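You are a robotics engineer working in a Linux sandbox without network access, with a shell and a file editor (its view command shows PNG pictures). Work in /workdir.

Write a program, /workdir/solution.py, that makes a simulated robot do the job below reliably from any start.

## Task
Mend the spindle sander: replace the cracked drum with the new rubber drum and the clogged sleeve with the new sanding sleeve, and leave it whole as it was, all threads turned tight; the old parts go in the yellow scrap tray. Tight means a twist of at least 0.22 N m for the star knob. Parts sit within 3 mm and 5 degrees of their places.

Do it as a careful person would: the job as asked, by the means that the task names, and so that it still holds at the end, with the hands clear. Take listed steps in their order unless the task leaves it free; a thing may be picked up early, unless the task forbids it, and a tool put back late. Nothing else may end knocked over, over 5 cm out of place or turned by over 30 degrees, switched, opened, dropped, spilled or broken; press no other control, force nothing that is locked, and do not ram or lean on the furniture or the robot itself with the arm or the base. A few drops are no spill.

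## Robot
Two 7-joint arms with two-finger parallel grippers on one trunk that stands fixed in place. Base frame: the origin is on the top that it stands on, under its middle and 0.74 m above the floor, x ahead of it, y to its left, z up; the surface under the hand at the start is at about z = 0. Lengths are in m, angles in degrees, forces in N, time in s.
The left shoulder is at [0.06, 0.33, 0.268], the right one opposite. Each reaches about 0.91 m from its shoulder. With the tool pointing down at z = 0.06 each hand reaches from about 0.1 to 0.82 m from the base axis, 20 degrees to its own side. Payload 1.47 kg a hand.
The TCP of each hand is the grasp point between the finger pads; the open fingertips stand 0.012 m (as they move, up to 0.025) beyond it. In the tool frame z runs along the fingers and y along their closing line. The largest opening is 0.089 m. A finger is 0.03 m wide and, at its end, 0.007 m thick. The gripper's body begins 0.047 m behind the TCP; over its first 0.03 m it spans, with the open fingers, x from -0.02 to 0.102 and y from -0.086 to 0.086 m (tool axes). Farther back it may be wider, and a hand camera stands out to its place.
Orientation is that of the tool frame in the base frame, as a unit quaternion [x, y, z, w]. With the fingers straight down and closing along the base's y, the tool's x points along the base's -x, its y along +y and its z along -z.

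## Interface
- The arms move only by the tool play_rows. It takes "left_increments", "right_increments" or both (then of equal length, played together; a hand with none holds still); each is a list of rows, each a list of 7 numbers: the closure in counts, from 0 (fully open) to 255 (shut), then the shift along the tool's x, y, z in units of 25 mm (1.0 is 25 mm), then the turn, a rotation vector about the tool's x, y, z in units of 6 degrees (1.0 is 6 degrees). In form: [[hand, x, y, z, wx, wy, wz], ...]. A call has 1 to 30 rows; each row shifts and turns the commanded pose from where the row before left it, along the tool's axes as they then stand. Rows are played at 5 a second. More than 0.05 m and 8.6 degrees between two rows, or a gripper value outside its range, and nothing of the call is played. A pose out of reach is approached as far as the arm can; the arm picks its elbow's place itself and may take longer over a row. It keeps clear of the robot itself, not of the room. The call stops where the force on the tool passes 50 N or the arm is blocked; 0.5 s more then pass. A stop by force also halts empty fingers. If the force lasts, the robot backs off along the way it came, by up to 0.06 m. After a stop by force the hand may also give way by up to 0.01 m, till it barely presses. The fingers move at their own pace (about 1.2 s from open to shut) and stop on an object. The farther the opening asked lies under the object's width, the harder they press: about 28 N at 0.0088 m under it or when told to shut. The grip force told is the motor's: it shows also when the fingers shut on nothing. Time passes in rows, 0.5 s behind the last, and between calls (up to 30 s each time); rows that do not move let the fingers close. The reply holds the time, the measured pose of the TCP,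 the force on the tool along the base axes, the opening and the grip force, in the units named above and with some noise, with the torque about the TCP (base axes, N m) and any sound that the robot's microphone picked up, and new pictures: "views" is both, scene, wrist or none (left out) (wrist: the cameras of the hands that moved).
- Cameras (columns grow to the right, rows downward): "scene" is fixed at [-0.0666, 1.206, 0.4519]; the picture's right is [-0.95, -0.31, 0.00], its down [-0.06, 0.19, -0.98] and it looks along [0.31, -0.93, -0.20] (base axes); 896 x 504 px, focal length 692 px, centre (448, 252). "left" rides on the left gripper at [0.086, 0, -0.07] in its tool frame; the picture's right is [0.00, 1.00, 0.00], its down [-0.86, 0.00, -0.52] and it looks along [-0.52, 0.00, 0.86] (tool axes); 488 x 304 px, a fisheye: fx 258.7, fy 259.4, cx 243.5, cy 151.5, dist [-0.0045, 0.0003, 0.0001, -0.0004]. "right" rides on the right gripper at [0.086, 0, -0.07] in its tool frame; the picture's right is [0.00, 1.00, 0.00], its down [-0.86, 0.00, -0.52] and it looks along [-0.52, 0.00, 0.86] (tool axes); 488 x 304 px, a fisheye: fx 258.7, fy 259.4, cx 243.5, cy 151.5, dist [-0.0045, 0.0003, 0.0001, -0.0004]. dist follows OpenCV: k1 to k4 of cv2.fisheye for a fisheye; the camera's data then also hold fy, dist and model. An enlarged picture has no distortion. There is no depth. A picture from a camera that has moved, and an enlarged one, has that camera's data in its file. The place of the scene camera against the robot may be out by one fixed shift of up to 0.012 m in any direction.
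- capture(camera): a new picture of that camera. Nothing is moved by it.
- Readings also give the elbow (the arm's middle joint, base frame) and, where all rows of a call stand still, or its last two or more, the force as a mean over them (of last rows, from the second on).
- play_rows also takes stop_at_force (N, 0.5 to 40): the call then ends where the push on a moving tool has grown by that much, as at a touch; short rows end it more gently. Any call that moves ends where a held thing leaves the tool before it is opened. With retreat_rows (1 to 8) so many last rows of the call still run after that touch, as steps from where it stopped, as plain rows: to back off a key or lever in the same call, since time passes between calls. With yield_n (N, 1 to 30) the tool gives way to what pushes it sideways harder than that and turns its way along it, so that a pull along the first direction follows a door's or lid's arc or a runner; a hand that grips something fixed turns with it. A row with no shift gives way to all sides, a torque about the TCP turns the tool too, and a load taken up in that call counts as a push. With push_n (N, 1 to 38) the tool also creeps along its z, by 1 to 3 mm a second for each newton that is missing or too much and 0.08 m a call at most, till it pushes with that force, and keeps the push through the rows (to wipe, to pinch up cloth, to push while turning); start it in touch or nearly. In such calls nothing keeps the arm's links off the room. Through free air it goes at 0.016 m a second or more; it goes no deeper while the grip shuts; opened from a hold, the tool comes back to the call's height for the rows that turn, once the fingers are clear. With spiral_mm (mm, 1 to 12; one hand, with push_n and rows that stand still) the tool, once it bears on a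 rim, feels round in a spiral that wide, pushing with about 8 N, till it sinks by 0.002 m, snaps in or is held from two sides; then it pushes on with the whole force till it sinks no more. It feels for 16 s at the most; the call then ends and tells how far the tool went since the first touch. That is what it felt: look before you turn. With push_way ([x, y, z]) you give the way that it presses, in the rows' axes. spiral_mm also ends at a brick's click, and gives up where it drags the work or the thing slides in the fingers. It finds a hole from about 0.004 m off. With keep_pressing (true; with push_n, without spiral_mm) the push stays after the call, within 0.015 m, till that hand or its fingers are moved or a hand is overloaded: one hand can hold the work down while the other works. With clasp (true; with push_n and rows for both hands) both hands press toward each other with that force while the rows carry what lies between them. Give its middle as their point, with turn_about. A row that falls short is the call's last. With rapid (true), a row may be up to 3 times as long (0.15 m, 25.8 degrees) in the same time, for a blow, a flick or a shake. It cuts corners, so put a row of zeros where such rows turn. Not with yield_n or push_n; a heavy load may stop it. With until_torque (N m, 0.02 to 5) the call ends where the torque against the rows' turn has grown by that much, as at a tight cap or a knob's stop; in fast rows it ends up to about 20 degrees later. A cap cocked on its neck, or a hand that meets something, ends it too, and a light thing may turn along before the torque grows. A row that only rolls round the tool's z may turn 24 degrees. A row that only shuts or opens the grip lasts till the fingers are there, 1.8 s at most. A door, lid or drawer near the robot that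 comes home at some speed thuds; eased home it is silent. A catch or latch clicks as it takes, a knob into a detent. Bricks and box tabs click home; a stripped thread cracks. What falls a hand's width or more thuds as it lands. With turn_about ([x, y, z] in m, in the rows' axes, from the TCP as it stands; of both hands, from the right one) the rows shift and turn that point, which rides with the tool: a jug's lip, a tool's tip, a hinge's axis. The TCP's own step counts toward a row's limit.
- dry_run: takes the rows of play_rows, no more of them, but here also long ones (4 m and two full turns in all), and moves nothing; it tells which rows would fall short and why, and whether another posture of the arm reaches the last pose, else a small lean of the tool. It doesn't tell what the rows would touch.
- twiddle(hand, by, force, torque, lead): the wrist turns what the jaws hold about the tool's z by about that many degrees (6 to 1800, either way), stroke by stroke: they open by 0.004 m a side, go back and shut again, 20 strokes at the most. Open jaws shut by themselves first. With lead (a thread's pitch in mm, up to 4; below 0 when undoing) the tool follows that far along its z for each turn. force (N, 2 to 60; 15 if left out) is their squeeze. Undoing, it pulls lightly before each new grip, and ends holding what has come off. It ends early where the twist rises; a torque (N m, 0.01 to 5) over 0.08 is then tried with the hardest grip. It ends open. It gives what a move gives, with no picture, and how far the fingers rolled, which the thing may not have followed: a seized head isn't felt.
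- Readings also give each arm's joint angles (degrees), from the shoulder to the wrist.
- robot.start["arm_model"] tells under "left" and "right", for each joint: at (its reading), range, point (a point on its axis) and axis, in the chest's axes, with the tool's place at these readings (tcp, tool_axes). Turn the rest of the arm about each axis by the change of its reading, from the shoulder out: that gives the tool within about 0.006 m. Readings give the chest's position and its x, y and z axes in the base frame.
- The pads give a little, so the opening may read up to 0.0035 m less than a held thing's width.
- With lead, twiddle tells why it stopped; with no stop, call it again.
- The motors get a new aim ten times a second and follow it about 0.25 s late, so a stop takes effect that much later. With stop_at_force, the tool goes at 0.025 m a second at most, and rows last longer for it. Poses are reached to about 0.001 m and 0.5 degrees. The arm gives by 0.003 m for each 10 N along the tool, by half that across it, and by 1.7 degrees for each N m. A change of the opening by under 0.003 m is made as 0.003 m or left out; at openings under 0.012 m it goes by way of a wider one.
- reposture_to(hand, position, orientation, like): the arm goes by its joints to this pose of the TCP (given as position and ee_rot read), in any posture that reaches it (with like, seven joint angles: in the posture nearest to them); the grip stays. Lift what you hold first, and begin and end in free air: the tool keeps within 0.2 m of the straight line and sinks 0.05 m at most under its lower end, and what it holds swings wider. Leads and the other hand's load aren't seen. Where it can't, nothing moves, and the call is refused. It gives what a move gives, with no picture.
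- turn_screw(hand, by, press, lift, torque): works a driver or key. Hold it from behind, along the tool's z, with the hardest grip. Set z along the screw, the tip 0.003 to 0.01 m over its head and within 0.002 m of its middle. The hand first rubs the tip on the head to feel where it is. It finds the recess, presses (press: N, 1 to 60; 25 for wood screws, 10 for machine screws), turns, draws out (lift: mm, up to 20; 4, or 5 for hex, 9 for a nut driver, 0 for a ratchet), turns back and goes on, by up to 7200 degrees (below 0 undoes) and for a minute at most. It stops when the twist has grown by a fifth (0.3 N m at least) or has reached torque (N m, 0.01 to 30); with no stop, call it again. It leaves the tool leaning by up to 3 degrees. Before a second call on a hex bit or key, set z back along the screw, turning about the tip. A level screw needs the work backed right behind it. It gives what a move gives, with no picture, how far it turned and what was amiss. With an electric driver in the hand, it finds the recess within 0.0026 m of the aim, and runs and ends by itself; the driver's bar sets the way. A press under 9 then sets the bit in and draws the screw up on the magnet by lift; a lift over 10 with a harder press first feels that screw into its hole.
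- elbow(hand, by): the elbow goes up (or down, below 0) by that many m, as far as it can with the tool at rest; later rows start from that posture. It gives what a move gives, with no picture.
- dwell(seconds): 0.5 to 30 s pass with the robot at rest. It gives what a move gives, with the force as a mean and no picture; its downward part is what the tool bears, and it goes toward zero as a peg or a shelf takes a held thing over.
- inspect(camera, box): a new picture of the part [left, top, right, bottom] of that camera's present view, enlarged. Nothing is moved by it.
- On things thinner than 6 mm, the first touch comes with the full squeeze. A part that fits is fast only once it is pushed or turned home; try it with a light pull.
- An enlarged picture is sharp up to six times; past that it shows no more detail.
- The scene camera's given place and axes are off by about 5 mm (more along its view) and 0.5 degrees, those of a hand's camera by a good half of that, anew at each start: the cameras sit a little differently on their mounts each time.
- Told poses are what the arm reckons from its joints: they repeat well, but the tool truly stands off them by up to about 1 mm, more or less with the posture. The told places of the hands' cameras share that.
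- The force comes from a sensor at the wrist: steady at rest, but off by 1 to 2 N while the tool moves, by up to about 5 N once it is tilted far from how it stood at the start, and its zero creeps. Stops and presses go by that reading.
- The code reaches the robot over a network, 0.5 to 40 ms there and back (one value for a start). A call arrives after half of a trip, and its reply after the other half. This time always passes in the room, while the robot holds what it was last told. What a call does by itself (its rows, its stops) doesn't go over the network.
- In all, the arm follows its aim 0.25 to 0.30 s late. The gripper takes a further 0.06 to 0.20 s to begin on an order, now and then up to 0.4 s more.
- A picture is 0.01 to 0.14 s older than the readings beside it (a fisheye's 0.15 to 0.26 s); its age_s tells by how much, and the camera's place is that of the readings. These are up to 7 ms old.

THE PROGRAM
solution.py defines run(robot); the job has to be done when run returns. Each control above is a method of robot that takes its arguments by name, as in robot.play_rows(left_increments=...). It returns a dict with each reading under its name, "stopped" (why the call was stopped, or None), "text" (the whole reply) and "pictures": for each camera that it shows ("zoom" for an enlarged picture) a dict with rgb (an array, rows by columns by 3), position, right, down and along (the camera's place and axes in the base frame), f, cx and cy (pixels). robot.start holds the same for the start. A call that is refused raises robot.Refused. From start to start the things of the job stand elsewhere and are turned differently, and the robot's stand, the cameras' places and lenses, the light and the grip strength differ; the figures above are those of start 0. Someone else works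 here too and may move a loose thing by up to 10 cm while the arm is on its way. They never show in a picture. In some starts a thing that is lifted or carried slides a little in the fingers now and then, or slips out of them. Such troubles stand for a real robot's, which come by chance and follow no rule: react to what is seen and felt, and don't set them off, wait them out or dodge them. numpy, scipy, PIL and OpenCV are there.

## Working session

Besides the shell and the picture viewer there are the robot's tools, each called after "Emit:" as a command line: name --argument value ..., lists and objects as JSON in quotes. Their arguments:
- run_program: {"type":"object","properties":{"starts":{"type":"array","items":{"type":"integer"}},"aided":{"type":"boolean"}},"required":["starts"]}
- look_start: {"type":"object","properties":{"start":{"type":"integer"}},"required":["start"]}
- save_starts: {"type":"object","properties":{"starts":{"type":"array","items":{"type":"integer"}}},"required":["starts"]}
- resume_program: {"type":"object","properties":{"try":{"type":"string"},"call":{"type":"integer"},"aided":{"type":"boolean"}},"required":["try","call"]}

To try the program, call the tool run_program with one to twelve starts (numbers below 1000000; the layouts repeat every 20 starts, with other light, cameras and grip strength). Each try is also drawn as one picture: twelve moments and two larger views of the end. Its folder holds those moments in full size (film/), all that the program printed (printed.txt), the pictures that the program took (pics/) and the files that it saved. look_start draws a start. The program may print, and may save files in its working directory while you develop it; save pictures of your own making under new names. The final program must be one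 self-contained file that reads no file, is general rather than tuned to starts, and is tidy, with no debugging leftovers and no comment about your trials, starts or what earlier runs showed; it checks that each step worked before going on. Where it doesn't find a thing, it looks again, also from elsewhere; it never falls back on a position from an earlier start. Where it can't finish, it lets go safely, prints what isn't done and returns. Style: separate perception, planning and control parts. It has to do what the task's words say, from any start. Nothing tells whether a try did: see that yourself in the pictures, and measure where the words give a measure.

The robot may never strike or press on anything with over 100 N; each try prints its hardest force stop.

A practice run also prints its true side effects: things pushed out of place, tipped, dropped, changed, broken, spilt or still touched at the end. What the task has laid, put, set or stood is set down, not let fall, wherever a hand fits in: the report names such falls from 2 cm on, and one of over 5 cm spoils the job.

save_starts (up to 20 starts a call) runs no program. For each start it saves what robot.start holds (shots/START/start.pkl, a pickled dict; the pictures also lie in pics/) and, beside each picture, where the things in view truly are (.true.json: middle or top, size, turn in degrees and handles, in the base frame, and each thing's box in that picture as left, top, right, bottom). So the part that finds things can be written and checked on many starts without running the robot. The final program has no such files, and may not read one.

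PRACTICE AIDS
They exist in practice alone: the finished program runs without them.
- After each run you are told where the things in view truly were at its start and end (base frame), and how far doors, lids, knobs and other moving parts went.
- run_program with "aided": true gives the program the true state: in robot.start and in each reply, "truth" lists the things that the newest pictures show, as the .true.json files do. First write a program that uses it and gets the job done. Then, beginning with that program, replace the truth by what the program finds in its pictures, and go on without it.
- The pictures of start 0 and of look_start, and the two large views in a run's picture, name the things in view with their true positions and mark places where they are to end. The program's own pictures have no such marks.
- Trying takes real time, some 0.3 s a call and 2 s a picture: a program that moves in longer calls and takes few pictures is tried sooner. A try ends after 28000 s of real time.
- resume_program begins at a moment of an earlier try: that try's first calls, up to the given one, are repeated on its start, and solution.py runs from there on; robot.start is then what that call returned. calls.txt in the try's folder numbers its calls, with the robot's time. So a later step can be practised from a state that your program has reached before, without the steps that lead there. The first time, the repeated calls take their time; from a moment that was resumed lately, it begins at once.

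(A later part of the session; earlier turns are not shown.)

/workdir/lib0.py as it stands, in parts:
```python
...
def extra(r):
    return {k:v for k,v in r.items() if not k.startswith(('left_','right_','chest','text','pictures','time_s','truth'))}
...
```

```bash
cd /workdir; cat prog/e_job.py; cat src/dev.py
```

```text
# ======================================================================================
# The job
# ======================================================================================

STROKE = 240.0  # a whole number of the knob's lobes
TIGHT = 0.4  # N m; well over the 0.22 asked for
ATTEMPTS = 8  # for each part's way from one place to the next


class Job:
    def __init__(self, robot):
        self.robot, self.scene = robot, Scene()
        self.hands = {side: Hand(robot, side) for side in ARM_BASES}
        self.hand = None  # the one at work; the other is parked
        self.last_seen = {}  # where each part was, to begin a search there

    # ---------------------------------------------------------------- getting about

    def use(self, side):
        """Put one hand to work, with the other out of its way."""
        if self.hand is not self.hands[side]:
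            other = "left" if side == "right" else "right"
            self.hands[other].swing_to(parking(other))
            self.hand = self.hands[side]
            self.hand.swing_to(lookouts(side)[0])

    def route(self, goal):
        hand = self.hand
        return self.scene.route(hand.side, hand.aim, goal, hand.asked, hand.held)

    def travel(self, goal):
        self.hand.move(*self.route(goal))

    def first_in_reach(self, stances, down=0.0):
        """The first of the stances that the arm can reach from above, with a little to spare."""
        for stance in stances[:60]:
            inward = spin(easy_yaw(self.hand.side, stance.tcp)).apply([0.006, 0, -down])
            if self.hand.reaches(self.route(raised(stance, 0.03)) + [stance, Stance(stance.tcp + inward, stance.rot)]):
                return stance
        return None

    # ---------------------------------------------------------------- looking

    def look(self):
        view = self.hand.look()
        self.scene.relief.carve(view)
        return view

    def views_from_above(self):
        """Wide pictures from one lookout after another, by the hand at work and then by the other."""
        for side in sorted(self.hands, key=lambda side: self.hands[side] is not self.hand):
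            self.use(side)
            for stance in lookouts(side):
                way = [Stance(at(self.hand.aim.tcp, stance.tcp[2]), self.hand.aim.rot), stance]
                if self.hand.reaches(way):
                    self.hand.move(*way)
                    yield self.look()

    def survey(self):
        """Find the sander, the tray and the new parts."""
        scene, views = self.scene, [hand.first_view() for hand in self.hands.values()]
        for view in views:
            scene.relief.carve(view)
        self.use("right")
        for count, view in enumerate(self.views_from_above(), 1):
            views.append(view)
            scene.spindle, scene.tray = find_ring(views), find_tray(views)
            if count >= 2 and scene.spindle is not None and scene.tray is not None:
                break
        else:
            raise Trouble("the sander or the tray is nowhere to be seen")
        scene.table = find_table(views, scene.spindle)
        for part in (OLD_DRUM, OLD_SLEEVE, WASHER, KNOB):
            scene.poses[part] = upright(at(scene.spindle, part.seat))
        for part in (NEW_DRUM, NEW_SLEEVE):
            if not self.spot(part, views[-1], thorough=False):
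                self.search(part)

    def calibrate(self):
        """Look at the red ring from several sides, for the camera's mount and the spindle's exact place."""
        hand, scene = self.hand, self.scene
        for _ in range(2):
            if hand.spindle is not None:
                return
            views, yaw = [], easy_yaw(hand.side, scene.spindle)
            for z, twist in ((0.33, -90), (0.33, 90), (0.25, 90), (0.25, 0), (0.25, -90)):
                self.travel(Stance(at(scene.spindle, z), downward(yaw + twist)))
                views.append(hand.zoom(at(scene.spindle, TABLE_Z), RING_RADIUS + 0.02))
                if z > 0.3:
                    self.look()
            result = calibrate_on_ring(views, scene.spindle)
            if result and result[2] < 0.0005:
                hand.mount, hand.spindle = result[:2]
                self.move_spindle(hand.spindle)
        if hand.spindle is None:
            raise Trouble("the spindle's ring could not be measured")

    def move_spindle(self, place):
        scene = self.scene
        for part, pose in scene.poses.items():
            if scene.on_spindle(pose):
                scene.poses[part] = Pose(at(place, pose.centre[2]), pose.frame)
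        scene.spindle = place

    def examine(self, part, pose, off):
        """Fit a part to an enlarged picture of where it should be. Returns its pose and match."""
        view = self.hand.zoom(pose.centre, np.hypot(part.radius, part.half) + 0.008 + off)
        if self.scene.on_spindle(pose):
            pose, quality = refine_on_spindle(view, part, pose, self.hand.spindle is not None)
        else:
            pose, quality = refine_resting(view, part, pose, off)
        return pose, quality if colour_share(view, part, pose) > 0.5 else 0.0

    def confirm(self, part, expected, off=0.004):
        """Look closely at where a part should be, and note where it is. Raises if it isn't there."""
        self.scene.poses.pop(part, None)
        self.last_seen[part] = expected.centre
        pose, quality = self.examine(part, expected, off)
        if quality < SURE:
            raise Trouble("the %s is not where it was expected" % part.name)
        self.scene.poses[part] = pose
        return pose

    def spot(self, part, view, thorough=True):
        """Seek a part in the wide picture just taken. Returns whether it was found."""
        scene, best = self.scene, (None, 0.0)
        for fallen in (False, True)[:1 + thorough]:
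            guesses = suggest_poses(view, part, scene.supports(0.005 if fallen else 0.004), fallen)
            if thorough and not fallen:
                guesses += suggest_on_spindle(view, part, scene.spindle)
            taken = [pose.centre for pose in scene.poses.values() if not scene.on_spindle(pose)]
            guesses = [pose for pose, _ in sorted(guesses, key=lambda guess: -guess[1])
                       if all(np.linalg.norm(pose.centre - centre) > 0.02 for centre in taken)]
            for guess in guesses[:3]:
                best = max(best, self.examine(part, guess, 0.002), key=lambda fit: fit[1])
                if best[1] > CERTAIN:
                    break
            if best[1] > CERTAIN:
                break
        if best[1] > SURE + 0.05:
            scene.poses[part] = best[0]
        return part in scene.poses

    def search(self, part):
        """Look for a part round where it last was, then all over the bench."""
        hand = self.hand
        if part in self.last_seen:
            place = self.last_seen[part]
            for twist in sorted((-100, 0, 100), key=lambda twist: abs(twist - twist_of(hand.side, hand.aim))):
                stance = Stance(at(place, self.scene.floor(place) + 0.22), downward(easy_yaw(hand.side, place) + twist))
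                if hand.reaches(self.route(stance)):
                    self.travel(stance)
                    if self.spot(part, self.look()):
                        return
        if not any(self.spot(part, view) for view in self.views_from_above()):
            raise Trouble("the %s is nowhere to be seen" % part.name)

    def check_hold(self):
        """Make sure that the part is still in the fingers."""
        hand = self.hand
        if not hand.grips(hand.held.part.width) and not hand.grips(2 * hand.held.part.radius):
            part, hand.held = hand.held.part, None
            self.last_seen[part] = hand.stance.tcp
            raise Trouble("the %s has left the fingers" % part.name)

    def look_at_load(self, *also):
        """Measure how the part sits in the fingers now. Returns the picture."""
        hand = self.hand
        self.check_hold()
        part, pose = hand.held.part, out_of_tool(hand.held.pose, hand.stance)
        ends = [pose.centre + sign * part.half * pose.frame[:, 2] for sign in (1, -1)]
        view = hand.zoom(ends + list(also), 0.04 if also else 0.03)
        pose, quality = refine_held(view, part, pose)
        if quality > SURE:
            hand.held = Held(part, into_tool(pose, hand.stance))
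        return view

    # ---------------------------------------------------------------- taking and putting

    def choose_grasp(self, part):
        """Put a hand to work that can take the part, and return the stance for it."""
        scene, place = self.scene, self.scene.poses[part].centre
        if not within(scene.table, place):
            sides = sorted(self.hands, key=lambda side: apart(place, ARM_BASES[side]))
        elif part in (NEW_DRUM, NEW_SLEEVE):
            sides = sorted(self.hands, key=lambda side: self.hands[side] is not self.hand)
        else:
            sides = ["right", "left"]
        for side in sides:
            self.use(side)
            self.calibrate()
            self.move_spindle(self.hand.spindle)
            self.hand.grip(open_width(part, scene.poses[part]))
            stance = self.first_in_reach(scene.grasps(side, part))
            if stance:
                return stance
        raise Trouble("no hand can get at the %s" % part.name)

    def reach_round(self, part):
        """Bring open fingers round a part, looking at it again on the way down."""
        stance = self.choose_grasp(part)
        hand, scene = self.hand, self.scene
        planned = pose = scene.poses[part]
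        for gap, off in ((0.05, 0.006), (0.012, 0.002)):
            top = max(pose.centre[2] + depth_below_centre(part, -pose.frame), STUD_TOP_Z * scene.on_spindle(pose))
            hover = Stance(at(stance.tcp, top + gap + 0.027), stance.rot)
            self.travel(hover) if pose is planned else hand.move(hover, step=0.015)
            pose = self.confirm(part, pose, off)
            if apart(pose.centre, planned.centre) > 0.015:
                raise Trouble("the %s has been moved" % part.name)
            stance = scene.grasp(part, pose, aligned(stance.rot, part, pose))
        hand.move(Stance(at(stance.tcp, hover.tcp[2]), stance.rot))
        if not hand.ease(stance, 4) and hand.stance.tcp[2] > stance.tcp[2] + 0.002:
            del scene.poses[part]
            raise Trouble("the fingers met something beside the %s" % part.name)
        return pose

    def close_on(self, part, pose):
        hand, width = self.hand, grasp_width(part, pose)
        hand.grip(width - part.squeeze)
        self.scene.poses.pop(part, None)
        in_tool = into_tool(pose, hand.stance)
        hand.held = Held(part, Pose(in_tool.centre * [1, 0, 1], in_tool.frame))
        self.check_hold()

    def take(self, part):
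        pose = self.reach_round(part)
        hand, on_spindle = self.hand, self.scene.on_spindle(pose)
        if part is KNOB and on_spindle:
            self.unscrew(pose)
        else:
            self.close_on(part, pose)
        foot = out_of_tool(hand.held.pose, hand.aim).centre[2] - part.half
        lifted = hand.ease(raised(hand.aim, max(STUD_TOP_Z + 0.008 - foot, 0.01) if on_spindle else 0.01), 15, 0.005)
        self.check_hold()
        if not lifted:
            raise Trouble("the %s does not come free" % part.name)

    def let_go(self):
        """Open, rise clear and see that the part stands where it was put."""
        hand = self.hand
        part, pose = hand.held.part, out_of_tool(hand.held.pose, hand.stance)
        hand.grip(hand.opening + 0.018)
        hand.held, self.last_seen[part] = None, pose.centre
        hand.move(raised(hand.aim, 0.06), step=0.012)
        if tilt_of(part, pose) < 25:
            height = pose.centre[2] if self.scene.on_spindle(pose) else self.scene.floor(pose.centre) + part.half
            self.confirm(part, upright(at(pose.centre, height), bearing_of(pose.frame[:, 0])))

    def set_down(self, box, floor_z):
        """Stand the held part on a free spot of the sander's table or of the tray."""
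        hand = self.hand
        stance = self.first_in_reach(self.scene.set_downs(hand.side, hand.held, box, floor_z), 0.005)
        if stance is None:
            raise Trouble("there is no spot for the %s" % hand.held.part.name)
        spot, yaw = out_of_tool(hand.held.pose, stance).centre, yaw_of(stance.rot)
        self.travel(raised(stance, 0.06 if box is self.scene.tray else 0.025))
        self.look_at_load()
        if box is self.scene.tray:
            self.check_tray()
        stance = stance_over(hand.held, downward(yaw, np.clip(righting_lean(hand.held), -55, 60)), spot, floor_z)
        hand.move(Stance(at(stance.tcp, hand.aim.tcp[2]), stance.rot))
        if hand.ease(raised(stance, 0.006), 4, 0.005):
            hand.ease(raised(stance, -0.012), 3, 0.002)
        self.check_hold()
        if hand.stance.tcp[2] > stance.tcp[2] + 0.012:
            raise Trouble("something is in the way under the %s" % hand.held.part.name)
        self.let_go()

    def check_tray(self):
        """Make sure that the tray is still under the hand."""
        tray, quality = fit_box([self.look()], "yellow", TRAY_RIM_Z, self.scene.tray, 0.015, 8.0)
        if quality < 0.25 or apart(tray.centre, self.scene.tray.centre) > 0.012:
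            self.find_tray_again()
            raise Trouble("the tray has been moved")

    def find_tray_again(self):
        hand, place = self.hand, self.scene.tray.centre
        for twist in (0, 90, -90):
            stance = Stance(at(place, 0.33), downward(easy_yaw(hand.side, place) + twist, lean_of(hand.aim.rot)))
            if hand.reaches(self.route(stance)):
                self.travel(stance)
                tray = find_tray([self.look()])
                if tray:
                    self.scene.tray = tray
                    return

    def line_up(self):
        """Hold the part upright just over the stud, by what the camera shows of both."""
        hand, scene = self.hand, self.scene
        part = hand.held.part
        stance = self.first_in_reach(scene.fittings(hand.side, hand.held), STUD_TOP_Z + 0.01 - part.seat + part.half)
        if stance is None:
            raise Trouble("the %s cannot be brought over the spindle" % part.name)
        self.travel(raised(stance, 0.012))
        for _ in range(4):
            view = self.look_at_load(at(scene.spindle, TABLE_Z))
            place = ring_middle(view, hand.spindle)
            rot = downward(yaw_of(stance.rot), righting_lean(hand.held))
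            stance = stance_over(hand.held, rot, hand.spindle if place is None else place, STUD_TOP_Z + 0.008)
            error = max(apart(stance.tcp, hand.aim.tcp) / 0.001, abs(lean_of(rot) - lean_of(hand.aim.rot)))
            hand.move(stance, step=0.01)
            if error < 1.5:
                break

    def lower_on(self, height, force):
        """Lower the held part along the spindle till it rests with its centre at a height."""
        hand = self.hand

        def left_to_go():
            return out_of_tool(hand.held.pose, hand.stance).centre[2] - height

        for attempt in range(3):
            if attempt:
                hand.feel_in(8)
                self.check_hold()
            if left_to_go() < 0.008 or hand.ease(raised(hand.aim, 0.006 - left_to_go()), force):
                hand.ease(raised(hand.aim, -0.004 - left_to_go()), 4, 0.002)
            self.check_hold()
            if left_to_go() < 0.002:
                return
        raise Trouble("the %s does not go down the spindle" % hand.held.part.name)

    def fit(self):
        """Slide the held part onto the spindle; the knob is screwed on."""
        part = self.hand.held.part
        self.line_up()
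        if part is KNOB:
            self.screw_on()
        else:
            self.lower_on(part.seat, 8 if part.reversible else 4)
            self.let_go()

    # ---------------------------------------------------------------- the star knob

    def holds_fast(self):
        """Pull lightly on what the fingers hold. Returns whether it resists."""
        hand, stance = self.hand, self.hand.aim
        if hand.ease(raised(stance, 0.004), 4, 0.002):
            return False
        hand.move(stance)
        return True

    def unscrew(self, pose):
        """Turn the knob off stroke by stroke; it ends free in the fingers."""
        hand, height = self.hand, pose.centre[2]
        yaw = easy_yaw(hand.side, hand.spindle)
        yaw += wrap(bearing_of(pose.frame[:, 0]) - yaw, 60)
        hand.grip(KNOB.width + 0.012)
        hand.move(Stance(hand.aim.tcp, downward(yaw)))
        hand.roll(STROKE / 2)
        for _ in range(16):
            hand.grip(KNOB.width - KNOB.squeeze)
            if not hand.grips(KNOB.width):
                del self.scene.poses[KNOB]
                raise Trouble("the fingers found no knob to turn")
            hand.roll(-STROKE)
            height = min(height + THREAD_PITCH * STROKE / 360, KNOB_LOOSE_Z)
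            hand.move(Stance(at(hand.spindle, height + KNOB.reach), downward(yaw + STROKE / 2)))
            if not self.holds_fast():
                del self.scene.poses[KNOB]
                hand.held = Held(KNOB, into_tool(upright(hand.aim.tcp - KNOB.reach * UP, yaw), hand.aim))
                return
            hand.grip(KNOB.width + 0.012)
            hand.roll(STROKE)
        raise Trouble("the star knob does not come off")

    def screw_on(self):
        """Start the held knob on its thread, run it down and tighten it."""
        hand = self.hand
        self.lower_on(KNOB_LOOSE_Z, 4)
        self.start_thread()
        self.let_go()
        self.run_down()

    def start_thread(self):
        """Turn the held knob about the stud, back first, till the thread has caught it."""
        hand, pivot = self.hand, at(self.hand.spindle, 0.0)
        start, twist = hand.aim, twist_of(hand.side, hand.aim)

        def turned(angle, sunk):
            return Stance(pivot + spin(angle).apply(start.tcp - pivot) - sunk * UP, spin(angle) * start.rot)

        back, forth = MAX_TWIST - twist, -MAX_TWIST - twist
        hand.move(*[turned(angle, 0.0003) for angle in np.linspace(0, back, 7)])
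        hand.move(*[turned(angle, 0.0005 + (back - angle) / 360 * THREAD_PITCH) for angle in np.linspace(back, forth, 13)])
        self.check_hold()
        if not self.holds_fast():
            raise Trouble("the star knob has not caught its thread")

    def run_down(self):
        """Screw the knob down from where it sits on the stud, and tighten it."""
        hand, pose = self.hand, self.reach_round(KNOB)
        height, yaw = pose.centre[2], yaw_of(self.hand.aim.rot)
        del self.scene.poses[KNOB]
        for _ in range(16):
            hand.grip(KNOB.width + 0.012)
            hand.move(Stance(at(hand.spindle, height + KNOB.reach), hand.aim.rot))
            hand.roll(wrap(yaw_of(hand.aim.rot) - yaw) - STROKE / 2)
            hand.grip(KNOB.width - KNOB.squeeze)
            if not hand.grips(KNOB.width):
                raise Trouble("the fingers found no knob to turn")
            height = max(height - THREAD_PITCH * STROKE / 360, KNOB.seat)
            if not hand.roll(STROKE, until_torque=0.1):
                break
        self.tight = any(hand.tighten(TIGHT) for _ in range(4))
        hand.grip(KNOB.width + 0.022)
        hand.move(Stance(at(hand.spindle, hand.aim.tcp[2] + 0.05), hand.aim.rot), step=0.012)
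        self.confirm(KNOB, upright(at(hand.spindle, KNOB.seat)))

    # ---------------------------------------------------------------- the whole

    def recover(self):
        """After a step that failed: rise clear, and stand any held part on the sander's table."""
        hand = self.hand
        if hand.held:
            hand.ease(raised(hand.aim, 0.002), 15)
            self.check_hold()
            pose = out_of_tool(hand.held.pose, hand.aim)
            if self.scene.on_spindle(pose):
                if not hand.ease(raised(hand.aim, max(STUD_TOP_Z + 0.008 + hand.held.part.half - pose.centre[2], 0.002)), 15):
                    self.check_hold()
                    self.let_go()
                    return
            self.set_down(self.scene.table, TABLE_Z)
        else:
            hand.grip(max(hand.asked, hand.opening + 0.01))
            hand.ease(raised(hand.aim, 0.05), 15, 0.005)

    def bring(self, part, is_there, put, sides=("left", "right")):
        """Take a part and put it, till it is seen to be there.

        A part that has fallen over, or that the wrong hand had to fetch, is first stood on the table.
        """
        scene = self.scene
        for _ in range(ATTEMPTS):
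            if part not in scene.poses:
                self.search(part)
            if is_there(scene.poses[part]):
                return
            try:
                self.take(part)
                if abs(righting_lean(self.hand.held)) > 25 or self.hand.side not in sides:
                    self.set_down(scene.table, TABLE_Z)
                else:
                    put()
            except (Trouble, self.robot.Refused) as trouble:
                print("Trying again:", trouble)
                for _ in range(3):
                    try:
                        self.recover()
                        break
                    except (Trouble, self.robot.Refused) as further:
                        print("Trying again:", further)
        if part not in scene.poses or not is_there(scene.poses[part]):
            raise Trouble("the %s could not be put in its place" % part.name)

    def lay_aside(self, part):
        scene = self.scene
        self.bring(part, lambda pose: not scene.on_spindle(pose), lambda: self.set_down(scene.table, TABLE_Z))

    def scrap(self, part):
        scene = self.scene
        self.bring(part, scene.in_tray, lambda: self.set_down(scene.tray, TRAY_FLOOR_Z), ["right"])

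    def mount(self, part):
        self.bring(part, lambda pose: self.scene.is_seated(part, pose), self.fit)

    def steps(self):
        return [("find the sander, the tray and the new parts", self.survey),
                ("take off the star knob", lambda: self.lay_aside(KNOB)),
                ("take off the clamp washer", lambda: self.lay_aside(WASHER)),
                ("put the clogged sleeve in the tray", lambda: self.scrap(OLD_SLEEVE)),
                ("put the cracked drum in the tray", lambda: self.scrap(OLD_DRUM)),
                ("fit the new rubber drum", lambda: self.mount(NEW_DRUM)),
                ("fit the new sanding sleeve", lambda: self.mount(NEW_SLEEVE)),
                ("refit the clamp washer", lambda: self.mount(WASHER)),
                ("screw the star knob on tight", lambda: self.mount(KNOB))]


def run(robot):
    job = Job(robot)
    for name, step in job.steps():
        print(name)
        step()
    job.hand.move(raised(job.hand.aim, 0.08))


# ---------------------------------------------------------------- development wrapper
import pickle as _pk
class _Spy:
    def __init__(s, robot):
        s._r = robot; s.start = robot.start; s.Refused = robot.Refused; s.n = 0; s.log = []; s.truth = {}; s.tag = ''
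        s._shown = {}
        s._keep('start', {}, robot.start)
    def _keep(s, name, kw, rep):
        for t in rep.get('truth', []):
            if 'centre' in t: s.truth[t['name']] = t
        d = {k: v for k, v in rep.items() if k not in ('pictures', 'text')}
        if rep.get('pictures'):
            d['pictures'] = {c: {**{k: v for k, v in p.items() if k != 'rgb'}, 'png': cv2.imencode('.png', p['rgb'])[1]} for c, p in rep['pictures'].items()}
        s.log.append((s.n, name, kw, s.tag, d, {k: dict(v) for k, v in s.truth.items()}))
    def __getattr__(s, name):
        f = getattr(s._r, name)
        def call(**kw):
            rep = f(**kw); s.n += 1; s._keep(name, kw, rep)
            side = kw.get('hand') or ('left' if 'left_increments' in kw else 'right' if 'right_increments' in kw else None)
            ex = {k: v for k, v in rep.items() if not k.startswith(('left_', 'right_', 'chest', 'text', 'pictures', 'time_s', 'stopped', 'truth', 'every row')) and 'joints allow' not in k}
            opt = {k: v for k, v in kw.items() if not k.endswith('increments') and k not in ('hand', 'position', 'orientation', 'like')}
            if name == 'dry_run':
                if ex: _log('  #%d dry %s' % (s.n, str(ex)[:150]))
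            elif side:
                R = Rotation.from_quat(rep[side + '_ee_rot']).as_matrix()
                _log('  #%d %s %s %s t%.0f p%s yaw%.0f F%s M%s o%.4f g%.0f J%s %s %s' % (s.n, side[0], name[:7], opt or '', rep['time_s'], rep[side + '_position'], np.degrees(np.arctan2(-R[0, 1], R[1, 1])), rep[side + '_contact_force'], rep[side + '_moment'], rep[side + '_opening'], rep[side + '_grasp_force'], [int(j) for j in rep[side + '_joint angles']], (rep['stopped'] or '')[:110], ex or ''))
                for t in rep.get('truth', []):
                    if 'centre' not in t: continue
                    key = (tuple(t['centre']), t['tilt'])
                    if t['name'] in s._shown and s._shown[t['name']] != key:
                        _log('        T %s %s yaw %s tilt %s  in tool %s' % (t['name'], t['centre'], t['yaw'], t['tilt'], np.round(1000 * R.T @ (np.array(t['centre']) - rep[side + '_position']), 1)))
                    s._shown[t['name']] = key
            else:
                _log('  #%d %s %s %s' % (s.n, name, s.tag, opt))
            return rep
        return call
_lines = []
def _log(t): _lines.append(t)
_print = print
def print(*a):
    t = ' '.join(str(x) for x in a); _lines.append(t); _print(t)
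_run = run
def run(robot):
    spy = _Spy(robot)
    try: _run(spy)
    finally:
        open('log.txt', 'w').write('\n'.join(_lines) + '\n')
        _pk.dump(spy.log, open('log.pkl', 'wb'))
```

```bash
cd /workdir; cat > build.sh <<'EOF'
#!/bin/sh
# usage: build.sh [dev] [extra.py]
cd /workdir
cat prog/[a-e]_*.py > solution.py
if [ "$1" = dev ]; then cat src/dev.py >> solution.py; fi
if [ -n "$2" ]; then cat "$2" >> solution.py; fi
python3 -m py_compile solution.py && wc -l solution.py
EOF
chmod +x build.sh; sed -i "s/if 'centre' not in t: continue/if 'centre' not in t or 'board' in t['name']: continue/" src/dev.py; ./build.sh dev; df -h /workdir | tail -1
```

```text
1463 solution.py
/dev/vda        252G  1.8G   80G   3% /
```

Emit:
run_program --starts '[0]' --aided true

```text
start 0: the program ran to its end; ended at 548 s after 338 calls; force stops 0; side effects: none; picture: runs/014_start0/film.png
truly, at the start (base frame, m): new rubber drum middle [0.224, 0.23, 0.03], turned -46.0 degrees; new sanding sleeve middle [0.341, 0.322, 0.03], turned -59.0 degrees; clamp washer middle [0.265, 0.03, 0.17], turned -90.0 degrees; star knob middle [0.265, 0.03, 0.189], turned -90.0 degrees; clogged sleeve middle [0.265, 0.03, 0.134], turned -90.0 degrees; yellow scrap tray top [0.27, -0.225, 0.004], turned -90.0 degrees; leaflet middle [0.53, -0.147, 0.133], turned -103.0 degrees; spindle sander middle [0.27, 0.03, 0.093], turned -90.0 degrees; yellow scrap tray middle [0.27, -0.225, 0.018], turned -90.0 degrees
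truly, at the end (base frame, m): new rubber drum middle [0.265, 0.03, 0.134], turned -145.0 degrees; new sanding sleeve middle [0.265, 0.03, 0.134], turned -113.0 degrees; clamp washer middle [0.265, 0.03, 0.17], turned -85.0 degrees; star knob middle [0.265, 0.03, 0.189], turned 31.0 degrees; cracked drum middle [0.27, -0.276, 0.034], turned -136.0 degrees; clogged sleeve middle [0.286, -0.203, 0.034], turned -151.0 degrees; spindle sander middle [0.27, 0.03, 0.093], turned -90.0 degrees; leaflet middle [0.53, -0.147, 0.133], turned -103.0 degrees; yellow scrap tray middle [0.27, -0.225, 0.018], turned -90.0 degrees
find the sander, the tray and the new parts
take off the star knob
take off the clamp washer
put the clogged sleeve in the tray
put the cracked drum in the tray
fit the new rubber drum
fit the new sanding sleeve
refit the clamp washer
screw the star knob on tight
```

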